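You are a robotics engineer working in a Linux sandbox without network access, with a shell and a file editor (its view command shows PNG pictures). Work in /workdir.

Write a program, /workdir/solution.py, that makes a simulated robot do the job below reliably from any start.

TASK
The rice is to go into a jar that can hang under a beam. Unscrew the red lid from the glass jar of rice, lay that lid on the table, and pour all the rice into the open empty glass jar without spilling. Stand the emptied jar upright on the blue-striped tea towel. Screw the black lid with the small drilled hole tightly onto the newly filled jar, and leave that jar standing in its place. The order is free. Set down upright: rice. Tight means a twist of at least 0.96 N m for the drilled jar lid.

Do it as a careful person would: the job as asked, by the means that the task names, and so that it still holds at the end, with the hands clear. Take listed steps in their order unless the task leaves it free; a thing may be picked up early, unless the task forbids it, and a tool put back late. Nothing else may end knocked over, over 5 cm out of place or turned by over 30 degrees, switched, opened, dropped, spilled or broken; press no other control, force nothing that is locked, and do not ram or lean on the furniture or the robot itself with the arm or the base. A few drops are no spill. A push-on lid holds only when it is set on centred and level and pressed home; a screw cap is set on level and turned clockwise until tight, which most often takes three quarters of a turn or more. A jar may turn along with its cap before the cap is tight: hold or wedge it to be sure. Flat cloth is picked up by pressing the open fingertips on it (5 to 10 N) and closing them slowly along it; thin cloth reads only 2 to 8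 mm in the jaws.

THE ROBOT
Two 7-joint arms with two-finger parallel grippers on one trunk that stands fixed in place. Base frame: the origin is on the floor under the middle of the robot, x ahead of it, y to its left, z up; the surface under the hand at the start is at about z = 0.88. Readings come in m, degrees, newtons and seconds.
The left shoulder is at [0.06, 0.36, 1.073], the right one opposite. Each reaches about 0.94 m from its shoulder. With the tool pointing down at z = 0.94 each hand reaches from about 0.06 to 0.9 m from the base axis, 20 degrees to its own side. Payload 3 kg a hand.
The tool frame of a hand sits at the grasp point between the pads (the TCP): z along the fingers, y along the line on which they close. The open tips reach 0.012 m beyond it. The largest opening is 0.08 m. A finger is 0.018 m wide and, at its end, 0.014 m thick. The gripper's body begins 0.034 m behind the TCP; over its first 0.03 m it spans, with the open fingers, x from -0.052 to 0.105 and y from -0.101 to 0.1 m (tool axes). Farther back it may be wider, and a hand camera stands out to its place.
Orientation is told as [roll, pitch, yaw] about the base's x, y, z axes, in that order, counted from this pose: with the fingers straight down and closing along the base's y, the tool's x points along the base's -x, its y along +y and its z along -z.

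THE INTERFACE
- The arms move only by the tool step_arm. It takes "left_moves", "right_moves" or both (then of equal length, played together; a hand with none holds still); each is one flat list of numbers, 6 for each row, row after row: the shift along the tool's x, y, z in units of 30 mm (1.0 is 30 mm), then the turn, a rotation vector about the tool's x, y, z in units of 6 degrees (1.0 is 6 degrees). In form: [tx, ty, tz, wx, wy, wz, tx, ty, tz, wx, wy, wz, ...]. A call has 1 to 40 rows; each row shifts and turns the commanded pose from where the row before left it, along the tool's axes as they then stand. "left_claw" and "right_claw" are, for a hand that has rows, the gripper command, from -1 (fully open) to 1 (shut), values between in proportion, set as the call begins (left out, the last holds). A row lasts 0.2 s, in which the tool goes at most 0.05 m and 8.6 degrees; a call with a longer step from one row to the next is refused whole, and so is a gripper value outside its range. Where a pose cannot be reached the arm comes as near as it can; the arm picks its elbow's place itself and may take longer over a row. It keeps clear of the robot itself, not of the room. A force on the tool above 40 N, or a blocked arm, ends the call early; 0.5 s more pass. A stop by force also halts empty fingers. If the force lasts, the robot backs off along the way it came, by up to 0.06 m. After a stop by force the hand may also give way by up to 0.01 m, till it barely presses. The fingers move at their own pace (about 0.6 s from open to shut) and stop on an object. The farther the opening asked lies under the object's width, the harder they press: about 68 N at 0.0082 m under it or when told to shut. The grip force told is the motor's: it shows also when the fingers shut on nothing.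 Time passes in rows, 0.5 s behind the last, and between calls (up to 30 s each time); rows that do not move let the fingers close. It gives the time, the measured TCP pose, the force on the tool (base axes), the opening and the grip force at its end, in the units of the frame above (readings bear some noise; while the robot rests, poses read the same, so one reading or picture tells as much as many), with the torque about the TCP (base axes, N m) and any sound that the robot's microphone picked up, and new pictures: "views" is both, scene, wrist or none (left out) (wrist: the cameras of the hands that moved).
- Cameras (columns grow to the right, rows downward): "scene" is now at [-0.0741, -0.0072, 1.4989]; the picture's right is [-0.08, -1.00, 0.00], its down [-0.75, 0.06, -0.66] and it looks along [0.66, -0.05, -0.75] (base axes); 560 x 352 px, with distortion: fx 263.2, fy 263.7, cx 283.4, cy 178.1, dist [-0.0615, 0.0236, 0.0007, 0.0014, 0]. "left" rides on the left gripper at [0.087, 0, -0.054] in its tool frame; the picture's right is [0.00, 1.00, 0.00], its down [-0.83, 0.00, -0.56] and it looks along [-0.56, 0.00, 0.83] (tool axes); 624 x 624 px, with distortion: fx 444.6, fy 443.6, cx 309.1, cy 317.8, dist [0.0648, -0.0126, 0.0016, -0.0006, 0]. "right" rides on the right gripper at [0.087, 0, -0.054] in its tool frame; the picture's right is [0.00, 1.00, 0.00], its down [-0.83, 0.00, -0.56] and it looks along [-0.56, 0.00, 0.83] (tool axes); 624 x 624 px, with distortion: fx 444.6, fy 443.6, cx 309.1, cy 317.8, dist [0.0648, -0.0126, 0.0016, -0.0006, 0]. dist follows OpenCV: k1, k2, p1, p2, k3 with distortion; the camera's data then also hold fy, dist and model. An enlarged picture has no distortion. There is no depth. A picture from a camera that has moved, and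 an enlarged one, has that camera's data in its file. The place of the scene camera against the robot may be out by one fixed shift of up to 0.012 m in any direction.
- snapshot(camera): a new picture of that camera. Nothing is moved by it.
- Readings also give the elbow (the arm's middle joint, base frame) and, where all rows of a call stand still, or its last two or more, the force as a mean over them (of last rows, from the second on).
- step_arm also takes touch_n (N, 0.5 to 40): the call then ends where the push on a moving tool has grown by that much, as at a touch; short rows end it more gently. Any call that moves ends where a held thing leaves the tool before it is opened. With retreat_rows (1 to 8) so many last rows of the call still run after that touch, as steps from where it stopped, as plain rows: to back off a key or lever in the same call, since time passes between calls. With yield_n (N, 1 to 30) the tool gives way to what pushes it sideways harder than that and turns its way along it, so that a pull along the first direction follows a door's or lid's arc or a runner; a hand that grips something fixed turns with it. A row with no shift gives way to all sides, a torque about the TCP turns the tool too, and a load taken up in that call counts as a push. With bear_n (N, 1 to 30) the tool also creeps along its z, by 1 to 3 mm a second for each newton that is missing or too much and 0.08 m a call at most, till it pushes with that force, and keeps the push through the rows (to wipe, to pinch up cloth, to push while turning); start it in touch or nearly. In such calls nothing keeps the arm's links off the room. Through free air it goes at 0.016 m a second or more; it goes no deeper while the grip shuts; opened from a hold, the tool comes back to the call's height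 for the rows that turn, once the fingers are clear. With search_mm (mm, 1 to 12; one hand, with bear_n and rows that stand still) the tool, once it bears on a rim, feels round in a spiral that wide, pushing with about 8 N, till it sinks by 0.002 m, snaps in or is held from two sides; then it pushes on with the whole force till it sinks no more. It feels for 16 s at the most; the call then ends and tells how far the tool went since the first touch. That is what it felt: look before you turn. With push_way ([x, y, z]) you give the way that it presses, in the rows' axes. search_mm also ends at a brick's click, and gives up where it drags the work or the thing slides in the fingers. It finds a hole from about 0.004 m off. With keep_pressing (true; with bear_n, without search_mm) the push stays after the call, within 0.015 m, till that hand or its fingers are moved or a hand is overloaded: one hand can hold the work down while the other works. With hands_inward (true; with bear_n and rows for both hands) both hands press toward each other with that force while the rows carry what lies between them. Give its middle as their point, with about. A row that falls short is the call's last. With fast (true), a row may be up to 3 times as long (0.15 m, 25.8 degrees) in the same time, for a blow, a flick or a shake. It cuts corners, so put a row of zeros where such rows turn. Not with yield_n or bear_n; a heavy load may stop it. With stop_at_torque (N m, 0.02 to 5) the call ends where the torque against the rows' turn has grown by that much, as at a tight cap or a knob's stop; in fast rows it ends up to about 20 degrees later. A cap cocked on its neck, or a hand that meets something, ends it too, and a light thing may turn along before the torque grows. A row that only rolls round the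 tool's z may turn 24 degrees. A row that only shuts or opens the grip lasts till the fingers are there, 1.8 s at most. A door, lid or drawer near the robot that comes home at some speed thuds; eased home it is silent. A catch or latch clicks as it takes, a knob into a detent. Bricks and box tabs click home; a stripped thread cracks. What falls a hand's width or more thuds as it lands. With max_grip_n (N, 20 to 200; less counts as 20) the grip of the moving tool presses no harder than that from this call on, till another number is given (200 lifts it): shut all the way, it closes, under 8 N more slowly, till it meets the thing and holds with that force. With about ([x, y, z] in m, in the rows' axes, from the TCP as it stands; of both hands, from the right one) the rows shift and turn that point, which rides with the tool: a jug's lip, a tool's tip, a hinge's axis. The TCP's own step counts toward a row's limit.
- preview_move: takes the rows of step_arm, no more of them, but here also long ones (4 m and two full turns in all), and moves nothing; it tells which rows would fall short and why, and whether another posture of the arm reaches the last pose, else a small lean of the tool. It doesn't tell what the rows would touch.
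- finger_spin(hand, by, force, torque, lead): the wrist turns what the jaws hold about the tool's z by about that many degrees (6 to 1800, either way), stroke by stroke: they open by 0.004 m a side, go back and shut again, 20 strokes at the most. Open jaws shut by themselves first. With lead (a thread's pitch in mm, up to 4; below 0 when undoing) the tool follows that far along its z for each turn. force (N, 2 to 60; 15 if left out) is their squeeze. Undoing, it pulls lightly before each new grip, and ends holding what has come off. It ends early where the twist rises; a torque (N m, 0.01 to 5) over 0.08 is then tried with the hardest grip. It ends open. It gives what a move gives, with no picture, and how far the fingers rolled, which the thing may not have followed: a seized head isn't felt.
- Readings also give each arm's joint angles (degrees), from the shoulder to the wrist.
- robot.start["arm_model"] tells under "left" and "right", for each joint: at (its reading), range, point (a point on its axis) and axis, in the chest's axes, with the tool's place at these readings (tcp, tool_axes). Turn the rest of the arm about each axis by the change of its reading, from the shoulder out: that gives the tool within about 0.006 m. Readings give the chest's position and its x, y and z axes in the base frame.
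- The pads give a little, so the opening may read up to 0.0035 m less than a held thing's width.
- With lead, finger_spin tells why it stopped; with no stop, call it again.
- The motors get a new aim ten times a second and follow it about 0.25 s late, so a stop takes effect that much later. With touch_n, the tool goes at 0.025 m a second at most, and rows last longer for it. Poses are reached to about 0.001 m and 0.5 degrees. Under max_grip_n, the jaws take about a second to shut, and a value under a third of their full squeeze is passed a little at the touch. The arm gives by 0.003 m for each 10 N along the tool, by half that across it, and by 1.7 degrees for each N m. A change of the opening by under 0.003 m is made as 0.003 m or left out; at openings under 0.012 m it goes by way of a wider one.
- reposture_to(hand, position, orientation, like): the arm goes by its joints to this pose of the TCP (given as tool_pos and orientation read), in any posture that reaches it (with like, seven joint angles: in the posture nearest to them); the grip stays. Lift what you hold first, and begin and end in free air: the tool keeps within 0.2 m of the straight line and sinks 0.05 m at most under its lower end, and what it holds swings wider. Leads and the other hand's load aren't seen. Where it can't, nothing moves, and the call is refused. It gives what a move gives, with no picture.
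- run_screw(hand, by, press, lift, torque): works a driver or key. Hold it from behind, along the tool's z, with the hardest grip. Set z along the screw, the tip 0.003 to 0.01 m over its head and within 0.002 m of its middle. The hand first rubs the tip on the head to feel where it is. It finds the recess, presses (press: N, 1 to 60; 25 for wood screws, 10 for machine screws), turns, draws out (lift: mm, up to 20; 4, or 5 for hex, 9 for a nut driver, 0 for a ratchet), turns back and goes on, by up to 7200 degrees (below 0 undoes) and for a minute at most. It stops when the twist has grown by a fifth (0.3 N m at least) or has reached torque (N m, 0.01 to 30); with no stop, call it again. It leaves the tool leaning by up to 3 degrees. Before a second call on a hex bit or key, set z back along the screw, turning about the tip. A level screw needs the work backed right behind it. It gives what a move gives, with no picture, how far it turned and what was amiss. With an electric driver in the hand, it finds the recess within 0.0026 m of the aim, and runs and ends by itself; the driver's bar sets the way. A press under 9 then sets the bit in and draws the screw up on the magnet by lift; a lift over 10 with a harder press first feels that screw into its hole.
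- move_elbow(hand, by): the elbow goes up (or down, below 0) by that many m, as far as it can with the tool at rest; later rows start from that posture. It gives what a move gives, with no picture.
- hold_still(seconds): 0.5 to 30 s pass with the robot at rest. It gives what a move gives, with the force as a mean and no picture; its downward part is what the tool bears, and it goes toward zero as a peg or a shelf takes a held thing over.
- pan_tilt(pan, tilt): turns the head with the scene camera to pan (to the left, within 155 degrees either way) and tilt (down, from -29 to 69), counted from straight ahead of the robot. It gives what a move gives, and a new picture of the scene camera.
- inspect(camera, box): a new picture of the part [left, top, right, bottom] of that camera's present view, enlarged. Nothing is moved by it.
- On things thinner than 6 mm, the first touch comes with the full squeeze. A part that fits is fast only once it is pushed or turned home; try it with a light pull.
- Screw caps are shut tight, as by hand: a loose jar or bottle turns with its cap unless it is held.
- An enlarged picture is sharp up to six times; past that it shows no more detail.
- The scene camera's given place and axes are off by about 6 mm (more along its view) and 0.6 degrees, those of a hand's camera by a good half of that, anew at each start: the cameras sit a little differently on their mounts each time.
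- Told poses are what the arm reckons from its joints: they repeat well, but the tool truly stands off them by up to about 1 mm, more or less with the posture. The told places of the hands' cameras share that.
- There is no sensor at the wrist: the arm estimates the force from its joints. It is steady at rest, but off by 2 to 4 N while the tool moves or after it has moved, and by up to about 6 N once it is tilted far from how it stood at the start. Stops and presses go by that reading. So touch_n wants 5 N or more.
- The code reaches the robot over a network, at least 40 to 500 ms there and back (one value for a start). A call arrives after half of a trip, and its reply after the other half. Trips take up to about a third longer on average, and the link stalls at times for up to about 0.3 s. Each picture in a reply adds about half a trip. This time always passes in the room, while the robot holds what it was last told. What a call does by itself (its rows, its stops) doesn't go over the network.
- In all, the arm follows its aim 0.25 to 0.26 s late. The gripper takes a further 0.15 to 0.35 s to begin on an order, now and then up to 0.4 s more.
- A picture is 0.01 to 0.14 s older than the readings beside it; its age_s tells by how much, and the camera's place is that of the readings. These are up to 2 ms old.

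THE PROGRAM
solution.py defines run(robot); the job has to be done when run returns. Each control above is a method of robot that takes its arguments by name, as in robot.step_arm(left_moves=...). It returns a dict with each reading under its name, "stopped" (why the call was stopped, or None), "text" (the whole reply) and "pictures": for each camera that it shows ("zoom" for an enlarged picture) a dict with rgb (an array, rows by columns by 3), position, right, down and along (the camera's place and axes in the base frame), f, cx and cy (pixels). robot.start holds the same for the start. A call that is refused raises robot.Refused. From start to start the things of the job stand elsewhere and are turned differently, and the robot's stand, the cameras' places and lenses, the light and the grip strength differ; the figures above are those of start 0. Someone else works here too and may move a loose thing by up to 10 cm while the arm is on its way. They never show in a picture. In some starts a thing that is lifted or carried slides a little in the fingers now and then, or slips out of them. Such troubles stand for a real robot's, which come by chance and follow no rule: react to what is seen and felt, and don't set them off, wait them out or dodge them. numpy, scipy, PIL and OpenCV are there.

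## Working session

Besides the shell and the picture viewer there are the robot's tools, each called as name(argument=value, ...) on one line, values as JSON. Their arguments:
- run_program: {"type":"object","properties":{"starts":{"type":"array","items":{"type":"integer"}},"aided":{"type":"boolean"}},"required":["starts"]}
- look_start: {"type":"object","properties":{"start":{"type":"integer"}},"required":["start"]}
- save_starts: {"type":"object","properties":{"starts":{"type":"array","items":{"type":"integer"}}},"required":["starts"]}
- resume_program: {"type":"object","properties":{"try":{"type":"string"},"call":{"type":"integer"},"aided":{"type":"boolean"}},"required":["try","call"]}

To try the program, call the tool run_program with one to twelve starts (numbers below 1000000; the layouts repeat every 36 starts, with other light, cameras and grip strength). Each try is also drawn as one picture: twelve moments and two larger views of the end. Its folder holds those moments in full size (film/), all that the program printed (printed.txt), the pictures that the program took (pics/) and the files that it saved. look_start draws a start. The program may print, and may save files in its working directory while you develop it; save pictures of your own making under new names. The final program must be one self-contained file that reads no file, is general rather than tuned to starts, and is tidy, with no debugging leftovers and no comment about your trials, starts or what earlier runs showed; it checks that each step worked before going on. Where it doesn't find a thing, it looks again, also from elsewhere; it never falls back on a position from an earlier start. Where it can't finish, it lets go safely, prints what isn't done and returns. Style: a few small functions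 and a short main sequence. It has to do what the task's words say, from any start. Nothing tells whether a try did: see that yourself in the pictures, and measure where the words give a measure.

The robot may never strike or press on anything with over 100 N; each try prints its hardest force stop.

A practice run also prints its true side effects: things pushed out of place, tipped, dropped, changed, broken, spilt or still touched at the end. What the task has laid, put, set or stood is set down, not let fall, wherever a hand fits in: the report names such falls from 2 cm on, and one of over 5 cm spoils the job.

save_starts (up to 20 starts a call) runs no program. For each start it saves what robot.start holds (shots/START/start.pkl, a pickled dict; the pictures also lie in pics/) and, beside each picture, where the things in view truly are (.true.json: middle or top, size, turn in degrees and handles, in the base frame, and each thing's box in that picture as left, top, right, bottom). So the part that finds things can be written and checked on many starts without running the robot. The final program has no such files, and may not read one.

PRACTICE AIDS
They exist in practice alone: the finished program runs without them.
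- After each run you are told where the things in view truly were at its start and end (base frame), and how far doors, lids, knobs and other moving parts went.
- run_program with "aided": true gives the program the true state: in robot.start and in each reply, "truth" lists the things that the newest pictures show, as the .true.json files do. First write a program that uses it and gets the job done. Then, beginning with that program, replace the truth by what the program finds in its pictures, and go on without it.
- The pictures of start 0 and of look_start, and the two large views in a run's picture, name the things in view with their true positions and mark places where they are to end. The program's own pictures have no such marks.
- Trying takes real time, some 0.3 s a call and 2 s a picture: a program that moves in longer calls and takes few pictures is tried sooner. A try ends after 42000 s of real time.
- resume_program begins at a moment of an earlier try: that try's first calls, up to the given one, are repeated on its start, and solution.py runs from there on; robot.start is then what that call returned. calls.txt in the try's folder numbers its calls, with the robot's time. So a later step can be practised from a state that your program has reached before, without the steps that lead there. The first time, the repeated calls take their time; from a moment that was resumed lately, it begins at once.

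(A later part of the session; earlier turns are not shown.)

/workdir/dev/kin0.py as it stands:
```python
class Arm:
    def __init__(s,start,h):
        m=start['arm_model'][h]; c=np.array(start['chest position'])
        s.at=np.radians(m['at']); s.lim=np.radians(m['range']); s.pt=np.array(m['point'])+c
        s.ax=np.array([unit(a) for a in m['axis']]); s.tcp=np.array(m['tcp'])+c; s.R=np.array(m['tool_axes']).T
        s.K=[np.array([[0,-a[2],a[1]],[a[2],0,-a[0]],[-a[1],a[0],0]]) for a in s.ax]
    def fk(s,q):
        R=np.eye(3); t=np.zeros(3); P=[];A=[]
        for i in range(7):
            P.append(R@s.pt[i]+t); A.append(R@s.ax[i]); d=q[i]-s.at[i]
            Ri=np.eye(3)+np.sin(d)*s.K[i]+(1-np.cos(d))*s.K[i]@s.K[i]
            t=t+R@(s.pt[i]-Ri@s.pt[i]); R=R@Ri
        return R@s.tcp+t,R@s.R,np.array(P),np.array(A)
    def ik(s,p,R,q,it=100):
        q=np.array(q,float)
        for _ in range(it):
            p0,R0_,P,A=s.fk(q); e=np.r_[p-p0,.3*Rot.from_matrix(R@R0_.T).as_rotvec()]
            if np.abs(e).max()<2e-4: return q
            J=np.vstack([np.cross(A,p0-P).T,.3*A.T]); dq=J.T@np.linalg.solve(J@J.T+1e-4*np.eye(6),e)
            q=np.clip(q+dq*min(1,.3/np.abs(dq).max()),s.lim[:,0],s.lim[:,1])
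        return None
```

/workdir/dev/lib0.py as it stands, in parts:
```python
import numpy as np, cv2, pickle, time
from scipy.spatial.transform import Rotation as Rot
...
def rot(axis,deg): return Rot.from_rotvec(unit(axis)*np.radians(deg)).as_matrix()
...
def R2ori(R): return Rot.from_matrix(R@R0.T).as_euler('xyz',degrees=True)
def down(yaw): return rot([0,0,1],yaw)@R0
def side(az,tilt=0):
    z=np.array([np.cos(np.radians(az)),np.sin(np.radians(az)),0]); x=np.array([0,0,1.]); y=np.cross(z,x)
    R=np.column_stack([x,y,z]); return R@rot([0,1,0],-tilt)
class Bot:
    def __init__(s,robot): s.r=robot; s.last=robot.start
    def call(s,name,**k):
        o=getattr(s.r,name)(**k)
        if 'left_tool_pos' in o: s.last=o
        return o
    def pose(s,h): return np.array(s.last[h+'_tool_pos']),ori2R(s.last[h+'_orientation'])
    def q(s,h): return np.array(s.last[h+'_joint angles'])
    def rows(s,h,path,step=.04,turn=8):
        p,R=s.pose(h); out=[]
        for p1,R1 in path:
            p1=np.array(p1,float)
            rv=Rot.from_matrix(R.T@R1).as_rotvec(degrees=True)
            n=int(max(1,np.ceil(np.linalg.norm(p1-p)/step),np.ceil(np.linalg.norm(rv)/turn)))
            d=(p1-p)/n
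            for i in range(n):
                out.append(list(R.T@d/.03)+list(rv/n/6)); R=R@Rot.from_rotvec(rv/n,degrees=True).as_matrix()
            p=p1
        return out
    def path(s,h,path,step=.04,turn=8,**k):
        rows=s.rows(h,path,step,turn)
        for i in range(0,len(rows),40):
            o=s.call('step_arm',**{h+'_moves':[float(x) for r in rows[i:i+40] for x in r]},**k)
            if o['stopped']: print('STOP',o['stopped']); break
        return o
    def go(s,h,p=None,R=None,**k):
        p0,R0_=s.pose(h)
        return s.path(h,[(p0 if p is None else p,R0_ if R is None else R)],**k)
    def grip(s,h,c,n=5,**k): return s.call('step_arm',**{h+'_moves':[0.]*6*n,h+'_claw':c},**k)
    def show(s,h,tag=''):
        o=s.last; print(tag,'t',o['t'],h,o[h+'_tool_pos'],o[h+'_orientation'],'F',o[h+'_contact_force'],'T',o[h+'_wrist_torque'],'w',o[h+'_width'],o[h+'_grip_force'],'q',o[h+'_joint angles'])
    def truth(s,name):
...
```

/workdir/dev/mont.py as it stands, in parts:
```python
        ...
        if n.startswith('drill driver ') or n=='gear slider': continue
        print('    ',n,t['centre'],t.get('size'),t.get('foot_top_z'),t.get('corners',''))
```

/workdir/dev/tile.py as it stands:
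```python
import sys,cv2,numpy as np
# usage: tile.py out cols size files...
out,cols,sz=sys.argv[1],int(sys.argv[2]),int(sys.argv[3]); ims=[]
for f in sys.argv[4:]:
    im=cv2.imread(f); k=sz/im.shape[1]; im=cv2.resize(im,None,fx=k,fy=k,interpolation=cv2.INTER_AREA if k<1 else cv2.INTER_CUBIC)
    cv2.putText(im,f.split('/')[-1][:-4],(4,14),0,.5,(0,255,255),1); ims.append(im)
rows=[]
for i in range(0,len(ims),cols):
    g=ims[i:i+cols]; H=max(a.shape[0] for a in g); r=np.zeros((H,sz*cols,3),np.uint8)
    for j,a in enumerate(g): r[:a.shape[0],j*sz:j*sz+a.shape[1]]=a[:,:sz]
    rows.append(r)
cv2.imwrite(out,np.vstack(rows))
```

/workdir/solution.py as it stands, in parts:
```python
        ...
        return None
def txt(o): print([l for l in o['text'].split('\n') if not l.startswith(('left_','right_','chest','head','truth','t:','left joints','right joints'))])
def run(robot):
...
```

View /workdir/dev/v.png

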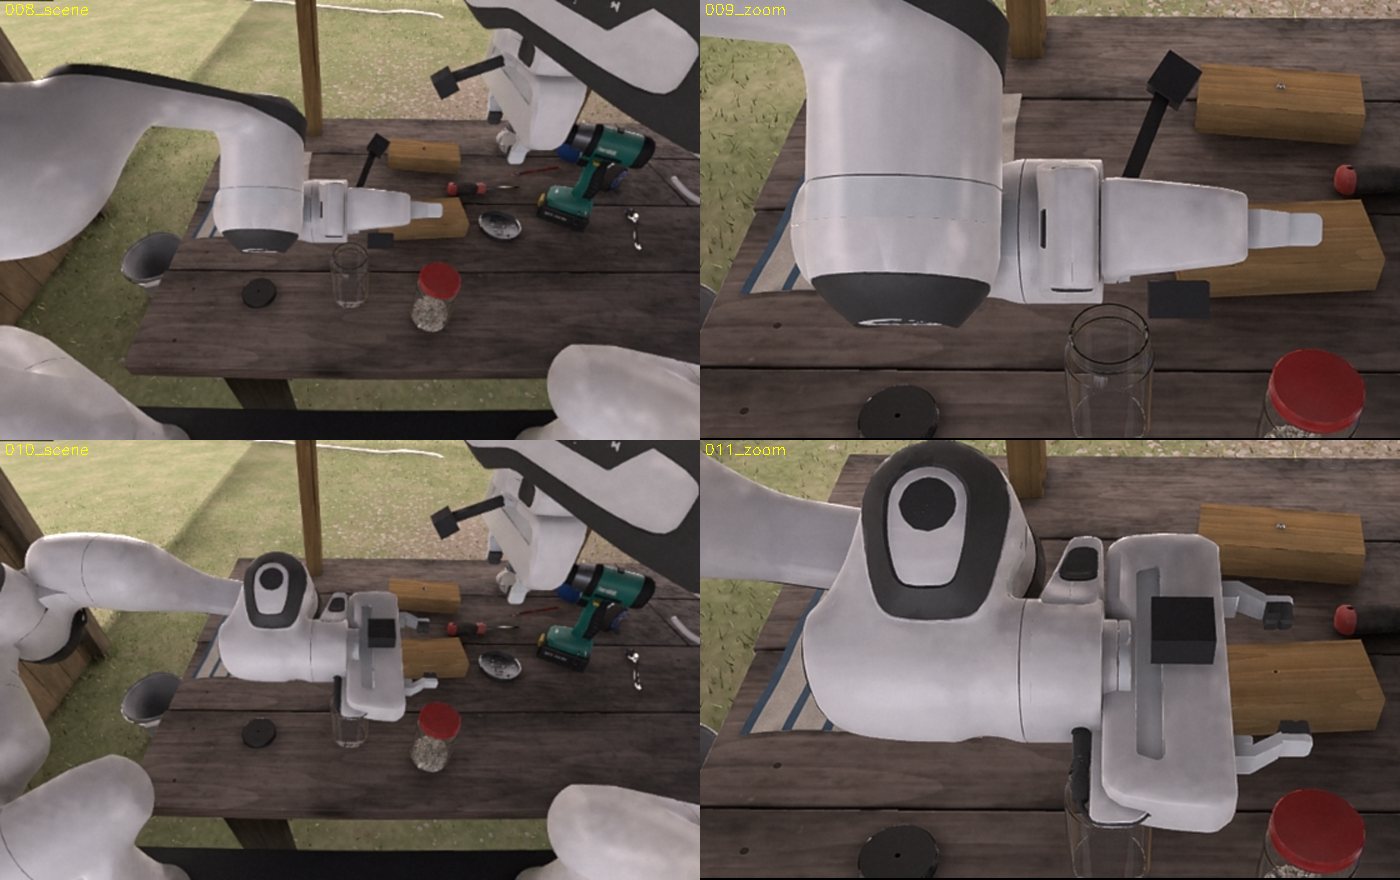

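```bash
cd /workdir; cat > dev/t2.py <<'E'
exec(open('dev/lib0.py').read()); exec(open('dev/kin0.py').read())
np.set_printoptions(precision=1,suppress=True,linewidth=150)
st=pickle.load(open('shots/0/start.pkl','rb')); L=Arm(st,'left'); Rr=Arm(st,'right')
def follow(A,q,q1,n=30):
    q=np.radians(q); p0,R0_,_,_=A.fk(q); p1,R1,_,_=A.fk(np.radians(q1)); rv=Rot.from_matrix(R0_.T@R1).as_rotvec()
    for i in range(1,n+1):
        q=A.ik(p0+(p1-p0)*i/n,R0_@Rot.from_rotvec(rv*i/n).as_matrix(),q)
        if q is None: return print('fail')
    print(np.degrees(q),np.array(q1),(A.fk(q)[2][3]-A.fk(np.radians(q1))[2][3])*1000)
S=[[36.3, -9.2, 6.4, 89.1, 1.0, 100.0, 42.8],[47.5, -16.5, 19.3, 116.5, 5.5, 78.9, 34.8],[47.1, -12.3, 21.6, 133.1, 5.5, 58.5, 35.7]]
for a,b in zip(S,S[1:]): follow(L,a,b)
S=[[-0.9, -41.6, 19.1, 127.7, 12.4, 92.2, 84.0],[16.4, -8.4, -4.7, 158.5, 82.7, 94.0, 29.7],[16.3, 7.4, -4.3, 155.3, 82.5, 92.9, 17.3]]
for a,b in zip(S,S[1:]): follow(L,a,b)
S=[[-3.2, -50.0, 26.6, 129.5, 19.9, 96.6, 107.5],[23.4, -46.6, 25.2, 172.4, 129.6, 68.6, 50.7],[26.9, -23.4, 24.9, 151.0, 132.3, 58.9, 87.4]]
for a,b in zip(S,S[1:]): follow(L,a,b)
follow(Rr,[3.4, -39.2, -3.9, 114.6, -2.6, 104.5, -0.3],[0.7, -51.2, -6.8, 163.2, -5.7, 68.0, -1.4])
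st=pickle.load(open('shots/19/start.pkl','rb')); follow(L,st['left_joint angles'],[-0.9, -41.6, 19.1, 127.7, 12.4, 92.2, 84.0])
st=pickle.load(open('shots/6/start.pkl','rb')); follow(L,st['left_joint angles'],[-3.2, -50.0, 26.6, 129.5, 19.9, 96.6, 107.5])
E
python3 dev/t2.py
```

```text
[ 48.6 -16.4  18.3 116.5   5.2  78.9  35. ] [ 47.5 -16.5  19.3 116.5   5.5  78.9  34.8] [1.5 0.7 0.1]
[ 47.8 -12.3  21.  133.1   5.3  58.5  35.8] [ 47.1 -12.3  21.6 133.1   5.5  58.5  35.7] [0.7 0.3 0.1]
[ 16.2  -8.4  -4.5 158.5  82.7  94.   29.7] [ 16.4  -8.4  -4.7 158.5  82.7  94.   29.7] [-0.  -0.2  0. ]
[ 16.6   7.4  -4.6 155.3  82.5  92.9  17.3] [ 16.3   7.4  -4.3 155.3  82.5  92.9  17.3] [-0.  -0.2  0. ]
[ 23.  -46.7  25.6 172.4 129.7  68.8  50.9] [ 23.4 -46.6  25.2 172.4 129.6  68.6  50.7] [-1.2 -1.3 -0.6]
[ 25.8 -23.6  26.  151.1 132.4  59.2  87.7] [ 26.9 -23.4  24.9 151.  132.3  58.9  87.4] [-2.2 -1.7 -0.5]
[  1.2 -51.3  -7.3 163.2  -6.1  68.1  -1. ] [  0.7 -51.2  -6.8 163.2  -5.7  68.   -1.4] [-0.3 -2.4 -0.3]
[ -1.  -41.6  19.1 127.7  12.4  92.2  84. ] [ -0.9 -41.6  19.1 127.7  12.4  92.2  84. ] [-0.  -0.2 -0. ]
[ -3.1 -50.   26.6 129.5  19.8  96.6 107.6] [ -3.2 -50.   26.6 129.5  19.9  96.6 107.5] [0.1 0.4 0.2]
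```

```bash
cd /workdir; cat >> dev/kin0.py <<'E'
def best(A,p,R,n=30,seed=0):
    out=[]; rng=np.random.default_rng(seed)
    for i in range(n):
        q=A.ik(np.array(p),R,rng.uniform(A.lim[:,0],A.lim[:,1])*np.array([.6,.7,.6,1,1,1,1]))
        if q is None: continue
        _,_,P,_=A.fk(q)
        if P[3][2]<1.15 or P[4][2]<p[2]+.05: continue
        out.append((np.degrees(np.minimum(q-A.lim[:,0],A.lim[:,1]-q).min()),np.degrees(q).round(1)))
    out.sort(key=lambda a:-a[0]); return out[:1]
def repost(b,h,p,R,q=None):
    A=Arm(b.r.start,h)
    if q is None: q=best(A,p,R)[0][1]
    o=b.call('reposture_to',hand=h,position=[float(x) for x in p],orientation=[float(x) for x in R2ori(R)],like=[float(x) for x in q]); print('asked',q); b.show(h,'repost'); txt(o)
def txt(o):
    t=[l for l in o['text'].split('\n') if not l.startswith(('left_','right_','chest','head','truth','t:','left joints','right joints'))]
    if t: print(t)
def tr(o,*names):
    for t in o.get('truth',[]):
        if t['name'] in names: print('   ',{k:v for k,v in t.items() if k not in('size','box','foot_top_z')})
E
cat > dev/t3.py <<'E'
exec(open('dev/lib0.py').read()); exec(open('dev/kin0.py').read())
st=pickle.load(open('shots/0/start.pkl','rb')); L=Arm(st,'left'); Rr=Arm(st,'right')
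for az in (90,105,120,135): print(az,best(Rr,[.376,-.255,.937],side(az)),best(Rr,[.355,.027,1.06],side(az)))
E
python3 dev/t3.py
```

```text
90 [(np.float64(18.581426546015088), array([ 14.1,  11. , -32.6, 155.4,  73.9, 100.2,  12.9]))] [(np.float64(26.185175632717314), array([123.2, -72.8, -79.2, 147.4, 113.8,   8.8,  -5.5]))]
105 [(np.float64(28.93356153867766), array([ 40.3,  26.3, -55.7, 145.1,  68.4, 117.4,   8.8]))] [(np.float64(25.359779353810595), array([116.9, -43.3, -80.9, 148.6,  83.2,  42.5,  33.2]))]
120 [(np.float64(37.66686808729901), array([ 28.9,  26. , -41.1, 136.3,  56.5, 117.2,   9.1]))] [(np.float64(34.12180321185544), array([ 77.5,   4.2, -50.8, 139.9,  89.4,  94.6,  37.3]))]
135 [(np.float64(47.45135330806449), array([ 42.3,  37.7, -50.9, 126.5,  50.3, 128.7,   0.6]))] [(np.float64(45.441522887821925), array([ 87.1,  23.2, -65.1, 128.6,  86.7, 119.2,  36.4]))]
```

```bash
cd /workdir; cat dev/lib0.py dev/kin0.py > solution.py; cat >> solution.py <<'E'
def run(robot):
    b=Bot(robot)
    jar=np.array([.376,-.255,.88]); jam=np.array([.355,.027,.88])
    R=side(92); z=R[:,2]; H=.057
    b.go('left',[.4,.2,1.25],down(0))
    repost(b,'right',jar-.07*z+[0,0,.22],R,[14.1,0,-32.6,155.4,73.9,100.2,12.9])
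    b.go('right',jar-.07*z+[0,0,H],R,views='wrist'); b.show('right')
    b.go('right',jar-.02*z+[0,0,H],R,views='wrist'); b.show('right')
    b.go('right',jar-.004*z+[0,0,H],R,views='wrist',touch_n=6); b.show('right')
    o=b.grip('right',1,views='both'); b.show('right'); 
    b.go('left',jar+[0,0,.25],down(-88)); b.show('left'); txt(b.last)
    b.go('left',jar+[0,0,.16],down(-88),views='both'); b.show('left'); txt(b.last)
    b.go('left',jar+[0,0,.128],down(-88),touch_n=6,views='both'); b.show('left'); txt(b.last)
    o=b.call('finger_spin',hand='left',by=-720,force=60,torque=3,lead=-3); b.show('left'); b.show('right'); txt(o)
    b.call('snapshot',camera='scene'); b.call('snapshot',camera='right'); tr(b.last,'rice jar','jar lid')
    b.go('left',jar+[0,0,.2],views='both'); b.show('left'); txt(b.last); tr(b.last,'rice jar','jar lid')
E
```

```text
(no output)
```

run_program(starts=[23], aided=true)

```text
start 23: the program ran to its end; ended at 71 s after 13 calls; force stops 0; side effects: rice jar is still touched; picture: runs/007_start23/film.png
truly, at the start (base frame, m): rice jar middle [0.376, -0.255, 0.942], turned -150.0 degrees; jam jar middle [0.355, 0.027, 0.942], turned 4.0 degrees; tea towel middle [0.672, 0.199, 0.881], its own corners [[0.488, 0.329, 0.882], [0.486, 0.086, 0.881], [0.847, 0.077, 0.882], [0.85, 0.32, 0.882]], 100% lying open; drill driver chuck middle [0.613, -0.505, 1.098], turned to 0.0 degrees (shut 0.0, open 360.0); jar lid middle [0.376, -0.255, 1.001], turned -150.0 degrees; drill driver direction switch middle [0.567, -0.576, 1.062], slid to 0.004 (shut -0.004, open 0.004); drill driver trigger middle [0.58, -0.563, 1.043], slid to -0.0 (shut 0.0, open 0.009); drill driver middle [0.56, -0.586, 1.017], turned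 55.0 degrees; timber block middle [0.54, -0.21, 0.902], turned -86.0 degrees; wood screw middle [0.546, -0.399, 0.887], turned 166.0 degrees; wood screw middle [0.557, -0.401, 0.887], turned -149.0 degrees; wood screw middle [0.514, -0.4, 0.887], turned 16.0 degrees; cross screwdriver middle [0.67, -0.4, 0.895], turned -82.0 degrees; wood screw middle [0.528, -0.401, 0.887], turned -19.0 degrees; screw tin middle [0.53, -0.4, 0.888], turned -90.0 degrees; wood screw middle [0.503, -0.4, 0.887], turned -29.0 degrees
truly, at the end (base frame, m): rice jar middle [0.381, -0.255, 0.948], turned -148.0 degrees; jam jar middle [0.355, 0.027, 0.942], turned 4.0 degrees; tea towel middle [0.672, 0.199, 0.881], its own corners [[0.488, 0.329, 0.882], [0.486, 0.086, 0.881], [0.847, 0.077, 0.882], [0.85, 0.32, 0.882]], 100% lying open; jar lid middle [0.375, -0.258, 1.01], turned 98.0 degrees; timber block middle [0.54, -0.21, 0.902], turned -86.0 degrees; wood screw middle [0.514, -0.4, 0.887], turned 16.0 degrees; wood screw middle [0.503, -0.4, 0.887], turned -29.0 degrees; screw tin middle [0.53, -0.4, 0.888], turned -90.0 degrees; wood screw middle [0.528, -0.401, 0.887], turned -19.0 degrees; wood screw middle [0.546, -0.399, 0.887], turned 166.0 degrees; wood screw middle [0.557, -0.401, 0.887], turned -149.0 degrees; cross screwdriver middle [0.67, -0.4, 0.895], turned -82.0 degrees; drill driver middle [0.56, -0.586, 1.017], turned 55.0 degrees; drilled jar lid middle [0.34, 0.14, 0.885], turned -90.0 degrees; wood screw middle [0.8, -0.25, 0.914], turned -97.0 degrees; timber block middle [0.8, -0.25, 0.902], turned -97.0 degrees
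truly, parts that move: drill driver chuck turns from 0 (shut) to 360 (open) degrees: 0 at the start, 0 to 0 on the way, 0 at the end; drill driver direction switch slides from -4 (shut) to 4 (open) mm: 4 at the start, 4 to 4 on the way, 4 at the end; drill driver trigger slides from 0 (shut) to 9 (open) mm: -0 at the start, -0 to -0 on the way, -0 at the end; drill driver battery release turns from 0 (shut) to 10 (open) degrees: -0 at the start, -0 to -0 on the way, -0 at the end
2: UserWarning: Gimbal lock detected. Setting third angle to zero since it is not possible to uniquely determine all angles.
  repost(b,'right',jar-.07*z+[0,0,.22],R,[14.1,0,-32.6,155.4,73.9,100.2,12.9])
asked [14.1, 0, -32.6, 155.4, 73.9, 100.2, 12.9]
repost t 4.7 right [0.3784, -0.3254, 1.0998] [107.8, 90.0, 19.9] F [3.7, 1.7, -0.4] T [-0.03, 0.13, 0.27] w 0.0799 0.0 q [-9.9, -14.9, -21.9, 152.0, 61.0, 107.9, 38.7]
 t 6.5 right [0.3779, -0.3243, 0.9369] [139.0, 89.8, 51.1] F [2.5, 0.5, -0.5] T [0.15, 0.2, 0.37] w 0.0799 0.0 q [-8.7, 14.4, -20.6, 148.5, 61.6, 103.5, 13.1]
 t 7.8 right [0.3772, -0.2753, 0.9368] [-46.1, 89.8, -134.2] F [1.4, 1.7, 0.1] T [-0.01, -0.14, -0.09] w 0.0799 0.1 q [-4.8, 11.1, -17.0, 153.0, 68.1, 99.1, 14.0]
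 t 9.4 right [0.3757, -0.2587, 0.9372] [-58.2, 89.9, -146.3] F [1.5, 1.7, 0.0] T [-0.12, 0.04, 0.02] w 0.0799 0.1 q [-3.5, 10.3, -15.6, 154.3, 70.5, 98.0, 14.0]
 t 11.8 right [0.3759, -0.259, 0.9373] [-53.0, 89.9, -141.1] F [1.6, 1.4, -0.5] T [-0.04, 0.14, 0.05] w 0.07 67.9 q [-3.6, 10.3, -15.6, 154.3, 70.5, 97.9, 14.1]
 t 15.3 left [0.376, -0.2555, 1.1299] [-0.1, 0.1, -87.8] F [-0.8, 0.6, 1.4] T [0.02, 0.02, -0.09] w 0.0799 0.0 q [38.5, 29.5, 33.8, 73.5, -16.0, 81.8, -16.6]
 t 16.7 left [0.377, -0.2549, 1.0404] [0.0, -0.2, -88.2] F [-0.1, 0.5, 0.5] T [0.04, -0.02, -0.16] w 0.0799 0.0 q [37.1, 30.7, 32.8, 85.0, -17.1, 69.2, -15.9]
 t 19.1 left [0.3756, -0.2552, 1.0072] [0.0, -0.2, -88.2] F [-0.9, 0.7, -0.4] T [-0.08, -0.06, -0.04] w 0.0799 0.2 q [37.3, 32.2, 32.1, 87.8, -18.1, 65.1, -15.2]
 t 68.3 left [0.359, -0.2618, 1.044] [0.9, 2.1, 17.4] F [-0.9, 0.8, 0.1] T [-0.14, -0.02, -0.1] w 0.0799 0.0 q [54.9, 27.8, 11.4, 84.0, -3.5, 69.9, 83.7]
 t 68.3 right [0.3832, -0.258, 0.9348] [-91.1, 85.2, -177.1] F [3.2, 1.0, -2.8] T [0.08, 0.39, 0.22] w 0.0741 65.6 q [-3.3, 12.4, -15.1, 151.7, 69.5, 99.0, 18.9]
['stopped: the force on the tool changed by as much as was asked; the commanded pose is now the measured one', 'fingers rolled: -250.0', 'strokes: 3']
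    {'name': 'rice jar', 'centre': [0.382, -0.255, 0.949], 'yaw': -148.0, 'tilt': 6}
    {'name': 'jar lid', 'centre': [0.375, -0.258, 1.01], 'yaw': 98.0, 'tilt': 6}
 t 70.4 left [0.3759, -0.255, 1.0807] [1.0, 2.1, 17.6] F [-0.2, 1.1, -0.2] T [-0.17, -0.07, -0.18] w 0.0799 0.0 q [53.8, 27.3, 11.1, 79.3, -3.2, 75.1, 82.2]
    {'name': 'rice jar', 'centre': [0.381, -0.255, 0.948], 'yaw': -148.0, 'tilt': 6}
    {'name': 'jar lid', 'centre': [0.375, -0.258, 1.01], 'yaw': 98.0, 'tilt': 6}
```

```bash
cd /workdir; P=runs/007_start23/pics; ls $P/*.png | xargs -n1 basename | tr '\n' ' '; python3 dev/tile.py dev/v.png 4 420 $P/00[345]_right.png $P/008_left.png $P/009_left.png $P/*_right.png(N) 2>/dev/null || true
```

```text
bash: syntax error near unexpected token `('
bash: `cd /workdir; P=runs/007_start23/pics; ls $P/*.png | xargs -n1 basename | tr '\n' ' '; python3 dev/tile.py dev/v.png 4 420 $P/00[345]_right.png $P/008_left.png $P/009_left.png $P/*_right.png(N) 2>/dev/null || true'
```

```bash
cd /workdir; P=runs/007_start23/pics; python3 dev/tile.py dev/v.png 4 400 $(ls $P/*_right.png $P/*_left.png | grep -v 000_ | sort) runs/007_start23/film/0[78]*
```

```text
(no output)
```

View /workdir/dev/v.png

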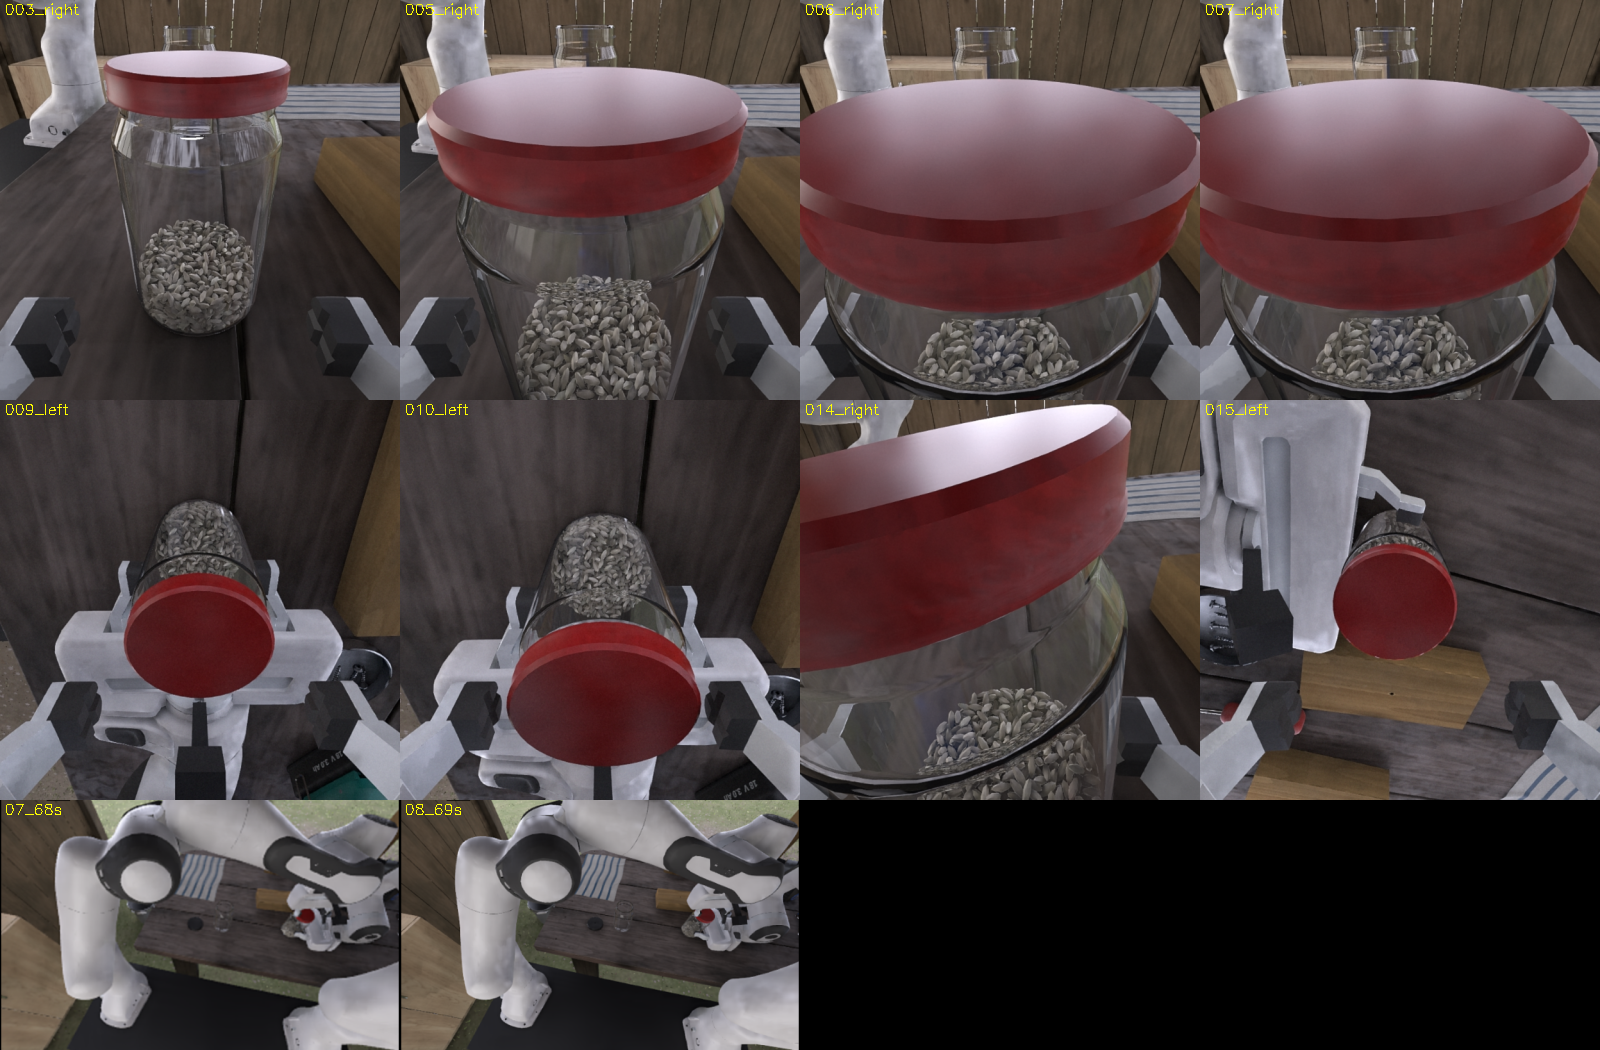

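```bash
cd /workdir; python3 - <<'E'
s=open('dev/lib0.py').read()
s=s.replace("def __init__(s,robot): s.r=robot; s.last=robot.start","def __init__(s,robot): s.r=robot; s.last=robot.start; s.cmd={h:s.pose(h) for h in ('left','right')}")
s=s.replace("p,R=s.pose(h); out=[]","p,R=s.cmd[h]; out=[]")
s=s.replace("""            if o['stopped']: print('STOP',o['stopped']); break
        return o""","""            if o['stopped'] or 'out of reach' in o['text']: print('STOP',(o['stopped'] or o['text'][o['text'].find('out of reach'):][:200])[:130]); s.cmd[h]=s.pose(h); return o
        s.cmd[h]=(np.array(path[-1][0],float),path[-1][1])
        return o""")
s=s.replace("p0,R0_=s.pose(h)\n","p0,R0_=s.cmd[h]\n")
s=s.replace("import numpy as np","import warnings; warnings.simplefilter('ignore')\nimport numpy as np")
open('dev/lib0.py','w').write(s)
s=open('dev/kin0.py').read()
s=s.replace("print('asked',q);","b.cmd[h]=(np.array(p),R); print('asked',q);")
open('dev/kin0.py','w').write(s)
E
cat dev/lib0.py dev/kin0.py > solution.py; cat >> solution.py <<'E'
def run(robot):
    b=Bot(robot)
    jar=np.array([.376,-.255,.88]); jam=np.array([.355,.027,.88])
    R=side(92); z=R[:,2]; H=.057
    b.go('left',[.4,.2,1.25],down(0))
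    repost(b,'right',jar-.07*z+[0,0,.22],R,[14.1,0,-32.6,155.4,73.9,100.2,12.9])
    b.go('right',jar-.07*z+[0,0,H],R); b.show('right')
    b.go('right',jar-.02*z+[0,0,H],R); b.show('right')
    b.go('right',jar-.004*z+[0,0,H],R,touch_n=6); b.show('right')
    o=b.grip('right',1); b.show('right'); 
    b.go('left',jar+[0,0,.25],down(-88)); b.show('left'); txt(b.last)
    b.go('left',jar+[0,0,.16],down(-88-28)); b.show('left'); txt(b.last)
    b.go('left',jar+[0,0,.128],touch_n=6); b.show('left'); txt(b.last)
    def S(tag):
        o=b.last; print(tag,o['t'],*[o[h+k] for h in('left','right') for k in ('_tool_pos','_orientation','_contact_force','_wrist_torque','_width')]); txt(o)
    for i in range(10):
        b.grip('left',1,n=3); S('shut')
        if i==0:
          for a in range(8,57,8): b.go('left',R=down(-88-28+a)); S(a)
        else: b.go('left',R=down(-88+28)); S('turned')
        o=b.go('left',jar+[0,0,.136],touch_n=8,views='wrist'); S('pull'); tr(b.last,'rice jar','jar lid')
        if not o['stopped']: break
        b.go('left',jar+[0,0,.128])
        b.grip('left',-1,n=2)
        b.go('left',R=down(-88-28))
    b.go('left',jar+[0,0,.2],views='both'); b.show('left'); txt(b.last); tr(b.last,'rice jar','jar lid')
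E
```

```text
(no output)
```

run_program(starts=[23], aided=true)

```text
start 23: the program ran to its end; ended at 53 s after 31 calls; force stops 0; side effects: rice jar is still touched; rice jar/cap is still touched; picture: runs/008_start23/film.png
truly, at the start (base frame, m): rice jar middle [0.376, -0.255, 0.942], turned -150.0 degrees; jam jar middle [0.355, 0.027, 0.942], turned 4.0 degrees; tea towel middle [0.672, 0.199, 0.881], its own corners [[0.488, 0.329, 0.882], [0.486, 0.086, 0.881], [0.847, 0.077, 0.882], [0.85, 0.32, 0.882]], 100% lying open; drill driver chuck middle [0.613, -0.505, 1.098], turned to 0.0 degrees (shut 0.0, open 360.0); jar lid middle [0.376, -0.255, 1.001], turned -150.0 degrees; drill driver direction switch middle [0.567, -0.576, 1.062], slid to 0.004 (shut -0.004, open 0.004); drill driver trigger middle [0.58, -0.563, 1.043], slid to -0.0 (shut 0.0, open 0.009); drill driver middle [0.56, -0.586, 1.017], turned 55.0 degrees; timber block middle [0.54, -0.21, 0.902], turned -86.0 degrees; wood screw middle [0.546, -0.399, 0.887], turned 166.0 degrees; wood screw middle [0.557, -0.401, 0.887], turned -149.0 degrees; wood screw middle [0.514, -0.4, 0.887], turned 16.0 degrees; cross screwdriver middle [0.67, -0.4, 0.895], turned -82.0 degrees; wood screw middle [0.528, -0.401, 0.887], turned -19.0 degrees; screw tin middle [0.53, -0.4, 0.888], turned -90.0 degrees; wood screw middle [0.503, -0.4, 0.887], turned -29.0 degrees
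truly, at the end (base frame, m): rice jar middle [0.376, -0.254, 0.943], turned -150.0 degrees; jam jar middle [0.355, 0.027, 0.942], turned 4.0 degrees; tea towel middle [0.672, 0.199, 0.881], its own corners [[0.488, 0.329, 0.882], [0.486, 0.086, 0.881], [0.847, 0.077, 0.882], [0.85, 0.32, 0.882]], 100% lying open; jar lid middle [0.375, -0.254, 1.077], turned 17.0 degrees; timber block middle [0.54, -0.21, 0.902], turned -86.0 degrees; cross screwdriver middle [0.67, -0.4, 0.895], turned -82.0 degrees; drill driver battery release middle [0.602, -0.524, 0.91], turned to -0.0 degrees (shut 0.0, open 10.0); battery pack middle [0.574, -0.573, 0.906], turned 53.0 degrees; drill driver middle [0.56, -0.586, 1.017], turned 55.0 degrees; drilled jar lid middle [0.34, 0.14, 0.885], turned -90.0 degrees; timber block middle [0.8, -0.25, 0.902], turned -97.0 degrees
truly, parts that move: drill driver chuck turns from 0 (shut) to 360 (open) degrees: 0 at the start, 0 to 0 on the way, 0 at the end; drill driver direction switch slides from -4 (shut) to 4 (open) mm: 4 at the start, 4 to 4 on the way, 4 at the end; drill driver trigger slides from 0 (shut) to 9 (open) mm: -0 at the start, -0 to -0 on the way, -0 at the end; drill driver battery release turns from 0 (shut) to 10 (open) degrees: -0 at the start, -0 to -0 on the way, -0 at the end
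.9371] [-87.3, 89.7, -175.5] [1.6, 2.9, -0.9] [0.04, 0.17, -0.01] 0.07
["stopped in row 1 (left hand): the force on the tool changed by as much as was asked; the commanded pose now lies on the row's line, as far along as the tool got"]
    {'name': 'rice jar', 'centre': [0.376, -0.255, 0.943], 'yaw': -150.0, 'tilt': 0}
    {'name': 'jar lid', 'centre': [0.376, -0.255, 1.003], 'yaw': -94.0, 'tilt': 0}
shut 36.6 [0.3764, -0.2555, 1.0083] [0.1, 0.1, -115.8] [-2.6, 1.3, -0.2] [-0.4, 0.07, 0.0] 0.0677 [0.3765, -0.2588, 0.937] [-84.4, 89.6, -172.6] [2.0, 2.7, 1.4] [-0.06, 0.2, 0.0] 0.07
turned 39.0 [0.3764, -0.2556, 1.0094] [0.3, 0.1, -59.9] [-0.8, 0.8, 2.7] [0.0, -0.03, -0.2] 0.0677 [0.3762, -0.259, 0.9369] [-86.7, 89.8, -174.7] [2.9, 0.7, -0.5] [-0.33, -0.06, 0.04] 0.07
STOP stopped in row 1 (left hand): the force on the tool changed by as much as was asked; the commanded pose now lies on the row's line
pull 40.4 [0.3767, -0.2554, 1.0102] [0.3, 0.2, -60.1] [-0.8, 0.1, -3.5] [-0.03, 0.03, -0.19] 0.0677 [0.3764, -0.2584, 0.9377] [-98.3, 89.7, 173.5] [0.5, 2.7, 0.4] [-0.01, 0.0, 0.0] 0.07
["stopped in row 1 (left hand): the force on the tool changed by as much as was asked; the commanded pose now lies on the row's line, as far along as the tool got"]
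    {'name': 'rice jar', 'centre': [0.376, -0.255, 0.943], 'yaw': -150.0, 'tilt': 0}
    {'name': 'jar lid', 'centre': [0.376, -0.255, 1.005], 'yaw': -39.0, 'tilt': 0}
shut 47.6 [0.376, -0.2554, 1.0079] [0.1, -0.1, -116.0] [-1.2, -1.4, 0.3] [0.27, -0.04, -0.22] 0.0666 [0.3765, -0.2582, 0.9373] [-80.5, 89.7, -168.7] [1.6, 2.3, -0.9] [-0.39, 0.23, 0.1] 0.07
turned 50.0 [0.3763, -0.2555, 1.0083] [0.3, -0.1, -60.0] [0.2, 0.6, 2.2] [0.03, 0.03, -0.08] 0.0666 [0.3764, -0.2581, 0.9369] [-64.4, 89.7, -152.5] [1.5, 1.4, -2.5] [0.02, 0.06, -0.05] 0.0704
pull 51.1 [0.3763, -0.2554, 1.0162] [0.2, -0.2, -59.6] [-0.9, 0.7, 0.6] [-0.07, -0.11, -0.22] 0.0666 [0.3766, -0.2581, 0.9374] [-82.3, 89.7, -170.4] [1.8, 1.8, -1.9] [0.04, 0.07, -0.12] 0.07
    {'name': 'rice jar', 'centre': [0.376, -0.254, 0.943], 'yaw': -150.0, 'tilt': 0}
    {'name': 'jar lid', 'centre': [0.376, -0.255, 1.012], 'yaw': 17.0, 'tilt': 0}
 t 52.5 left [0.3756, -0.2549, 1.0803] [0.2, -0.2, -59.7] F [-0.8, 0.4, -0.6] T [-0.07, -0.12, -0.2] w 0.0666 67.3 q [42.6, 27.9, 26.3, 81.4, -12.7, 73.5, 10.1]
    {'name': 'rice jar', 'centre': [0.376, -0.254, 0.943], 'yaw': -150.0, 'tilt': 0}
    {'name': 'jar lid', 'centre': [0.375, -0.254, 1.077], 'yaw': 17.0, 'tilt': 0}
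```

```bash
cd /workdir; grep -v "^\[\|STOP" runs/008_start23/printed.txt | sed -n 3,34p | cut -c1-230
```

```text
 t 6.5 right [0.3785, -0.3254, 0.937] [136.9, 90.0, 48.8] F [2.2, 0.6, -0.4] T [0.15, 0.24, 0.34] w 0.0799 0.0 q [-8.7, 14.2, -20.7, 148.6, 61.7, 103.3, 13.3]
 t 7.7 right [0.3765, -0.2754, 0.9367] [-15.7, 90.0, -103.9] F [1.8, 0.8, -1.6] T [0.33, -0.05, 0.05] w 0.0799 0.1 q [-4.8, 11.2, -17.0, 153.1, 68.2, 99.2, 13.7]
 t 9.1 right [0.3758, -0.2585, 0.9368] [-9.2, 90.0, -97.4] F [2.5, 1.7, -0.9] T [0.09, 0.24, 0.25] w 0.0799 0.0 q [-3.5, 10.4, -15.7, 154.3, 70.6, 98.0, 13.8]
 t 11.3 right [0.376, -0.2589, 0.9368] [-47.3, 90.0, -135.4] F [2.7, 3.4, 0.2] T [-0.03, 0.25, 0.25] w 0.07 68.0 q [-3.6, 10.4, -15.7, 154.2, 70.5, 98.0, 13.9]
 t 14.5 left [0.3758, -0.2551, 1.1304] [-0.1, 0.2, -88.0] F [-0.6, 1.5, -0.2] T [-0.03, 0.01, -0.21] w 0.0799 0.0 q [38.5, 29.4, 33.7, 73.5, -16.0, 81.9, -16.9]
 t 16.1 left [0.376, -0.2549, 1.0407] [0.1, 0.0, -116.0] F [-0.4, 1.5, 0.7] T [-0.14, -0.08, -0.02] w 0.0799 0.1 q [34.3, 31.8, 36.8, 84.9, -19.7, 69.7, -42.3]
 t 18.1 left [0.3768, -0.2552, 1.0084] [0.0, 0.0, -115.9] F [-0.9, -0.7, 1.2] T [0.06, -0.15, -0.14] w 0.0799 0.0 q [34.5, 33.4, 36.0, 87.2, -20.8, 66.2, -41.5]
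shut 20.4 [0.3757, -0.2549, 1.008] [-0.1, 0.0, -115.9] [-0.3, -1.6, 0.3] [0.14, -0.07, -0.26] 0.0683 [0.3761, -0.2592, 0.9368] [-75.9, 90.0, -164.1] [3.0, 2.3, -0.9] [-0.41, 0.33, -0.06] 0.07
8 21.6 [0.3756, -0.2548, 1.0081] [-0.2, 0.1, -110.8] [-3.7, 2.7, 2.7] [-0.09, -0.03, -1.66] 0.0683 [0.376, -0.2591, 0.9369] [-70.3, 89.8, -155.6] [4.8, 0.5, -1.7] [0.31, 0.33, 1.76] 0.07
16 22.8 [0.3758, -0.2545, 1.0083] [-0.2, 0.1, -101.8] [-4.2, 3.9, 1.9] [-0.25, -0.23, -1.37] 0.0683 [0.3763, -0.2587, 0.9369] [-68.5, 89.8, -154.7] [4.1, 1.6, -2.0] [0.46, 0.35, 1.42] 0.07
24 24.0 [0.3761, -0.255, 1.0086] [-0.2, 0.1, -92.9] [-3.3, 2.8, 0.6] [0.16, 0.01, -0.67] 0.0683 [0.3764, -0.2591, 0.9369] [-75.8, 90.0, -163.1] [4.2, 2.6, -1.8] [-0.14, 0.21, 0.6] 0.07
32 25.0 [0.3758, -0.2549, 1.0087] [-0.1, 0.0, -84.1] [-3.0, 3.2, 2.1] [0.07, -0.21, -0.16] 0.0683 [0.3762, -0.2591, 0.9369] [-38.1, 89.9, -126.2] [4.6, 0.5, -0.8] [-0.05, 0.24, 0.22] 0.07
40 26.0 [0.3761, -0.2549, 1.009] [-0.3, 0.0, -76.1] [-3.2, 0.5, 1.4] [-0.04, -0.03, -0.18] 0.0683 [0.3764, -0.2591, 0.9369] [-74.5, 89.8, -162.6] [4.8, 2.6, -1.0] [-0.3, 0.12, -0.02] 0.07
48 27.0 [0.3759, -0.2548, 1.0091] [-0.2, 0.0, -67.9] [-5.5, 2.7, 4.1] [-0.32, -0.17, -0.25] 0.0683 [0.3763, -0.2591, 0.9369] [-56.7, 89.9, -144.7] [4.6, 1.6, 0.1] [0.2, 0.6, 0.23] 0.07
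56 28.2 [0.3753, -0.2546, 1.0092] [-0.1, -0.1, -60.1] [-1.4, -0.2, 0.9] [-0.08, -0.19, -0.19] 0.0683 [0.3762, -0.259, 0.9368] [-60.6, 90.0, -148.6] [4.1, 2.7, 1.3] [-0.35, -0.01, 0.09] 0.07
pull 29.5 [0.3758, -0.2542, 1.0095] [-0.3, 0.1, -60.1] [0.0, -1.6, -3.5] [-0.04, 0.03, 0.0] 0.0683 [0.3764, -0.2586, 0.9371] [-87.3, 89.7, -175.5] [1.6, 2.9, -0.9] [0.04, 0.17, -0.01] 0.07
    {'name': 'rice jar', 'centre': [0.376, -0.255, 0.943], 'yaw': -150.0, 'tilt': 0}
    {'name': 'jar lid', 'centre': [0.376, -0.255, 1.003], 'yaw': -94.0, 'tilt': 0}
shut 36.6 [0.3764, -0.2555, 1.0083] [0.1, 0.1, -115.8] [-2.6, 1.3, -0.2] [-0.4, 0.07, 0.0] 0.0677 [0.3765, -0.2588, 0.937] [-84.4, 89.6, -172.6] [2.0, 2.7, 1.4] [-0.06, 0.2, 0.0] 0.07
turned 39.0 [0.3764, -0.2556, 1.0094] [0.3, 0.1, -59.9] [-0.8, 0.8, 2.7] [0.0, -0.03, -0.2] 0.0677 [0.3762, -0.259, 0.9369] [-86.7, 89.8, -174.7] [2.9, 0.7, -0.5] [-0.33, -0.06, 0.04] 0.07
pull 40.4 [0.3767, -0.2554, 1.0102] [0.3, 0.2, -60.1] [-0.8, 0.1, -3.5] [-0.03, 0.03, -0.19] 0.0677 [0.3764, -0.2584, 0.9377] [-98.3, 89.7, 173.5] [0.5, 2.7, 0.4] [-0.01, 0.0, 0.0] 0.07
    {'name': 'rice jar', 'centre': [0.376, -0.255, 0.943], 'yaw': -150.0, 'tilt': 0}
    {'name': 'jar lid', 'centre': [0.376, -0.255, 1.005], 'yaw': -39.0, 'tilt': 0}
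shut 47.6 [0.376, -0.2554, 1.0079] [0.1, -0.1, -116.0] [-1.2, -1.4, 0.3] [0.27, -0.04, -0.22] 0.0666 [0.3765, -0.2582, 0.9373] [-80.5, 89.7, -168.7] [1.6, 2.3, -0.9] [-0.39, 0.23, 0.1] 0.07
turned 50.0 [0.3763, -0.2555, 1.0083] [0.3, -0.1, -60.0] [0.2, 0.6, 2.2] [0.03, 0.03, -0.08] 0.0666 [0.3764, -0.2581, 0.9369] [-64.4, 89.7, -152.5] [1.5, 1.4, -2.5] [0.02, 0.06, -0.05] 0.0704
pull 51.1 [0.3763, -0.2554, 1.0162] [0.2, -0.2, -59.6] [-0.9, 0.7, 0.6] [-0.07, -0.11, -0.22] 0.0666 [0.3766, -0.2581, 0.9374] [-82.3, 89.7, -170.4] [1.8, 1.8, -1.9] [0.04, 0.07, -0.12] 0.07
    {'name': 'rice jar', 'centre': [0.376, -0.254, 0.943], 'yaw': -150.0, 'tilt': 0}
    {'name': 'jar lid', 'centre': [0.376, -0.255, 1.012], 'yaw': 17.0, 'tilt': 0}
 t 52.5 left [0.3756, -0.2549, 1.0803] [0.2, -0.2, -59.7] F [-0.8, 0.4, -0.6] T [-0.07, -0.12, -0.2] w 0.0666 67.3 q [42.6, 27.9, 26.3, 81.4, -12.7, 73.5, 10.1]
    {'name': 'rice jar', 'centre': [0.376, -0.254, 0.943], 'yaw': -150.0, 'tilt': 0}
    {'name': 'jar lid', 'centre': [0.375, -0.254, 1.077], 'yaw': 17.0, 'tilt': 0}
```

```bash
cd /workdir; cat dev/lib0.py dev/kin0.py > solution.py; cat >> solution.py <<'E'
def run(robot):
    b=Bot(robot); print('arm_model' in robot.start)
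    jar=np.array([.376,-.255,.88]); jam=np.array([.355,.027,.88]); H=.057
    b.go('left',[.26,-.1,1.1],down(-60))
    b.go('left',[.26,-.1,.91]); b.go('left',[.26,-.1,.885],touch_n=6); b.show('left'); b.grip('left',-1,n=2)
    b.go('left',[.26,-.1,1.15]); b.go('left',[.36,.2,1.2],down(0)); 
    b.go('right',jar+[0,0,.21]); b.call('hold_still',seconds=1); b.show('right')
    Rs=side(105)
    def pose(t):
        R=Rs@rot([0,0,1],-t); d=-Rs[:,1]
        lip=jam+[0,0,.125]-.014*d+[0,0,.008+.021*max(0,1/np.tan(np.radians(max(t,35))))]
        return lip-R@np.array([.125-H,-.033,.004]),R
    p,R=pose(45); b.go('right',p+[0,0,.06],Rs); b.go('right',p+[0,0,.03],R); b.go('right',p,R); b.show('right')
    b.call('pan_tilt',pan=5,tilt=50)
    t=45
    for t1 in (75,85,95,102,110,118,126,135,150):
        b.path('right',[pose(a) for a in np.linspace(t,t1,max(2,int((t1-t)/1.)+1))[1:]]); t=t1
        o=b.call('hold_still',seconds=1); b.show('right',t)
        o=b.call('inspect',camera='scene',box=[235,120,335,220]); tr(o,'rice jar','jam jar','rice')
        if t1 in(95,118,150): b.call('snapshot',camera='right')
    b.path('right',[pose(a) for a in np.linspace(t,45,15)[1:]]); b.go('right',p+[0,0,.06],Rs,views='both')
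E
```

```text
(no output)
```

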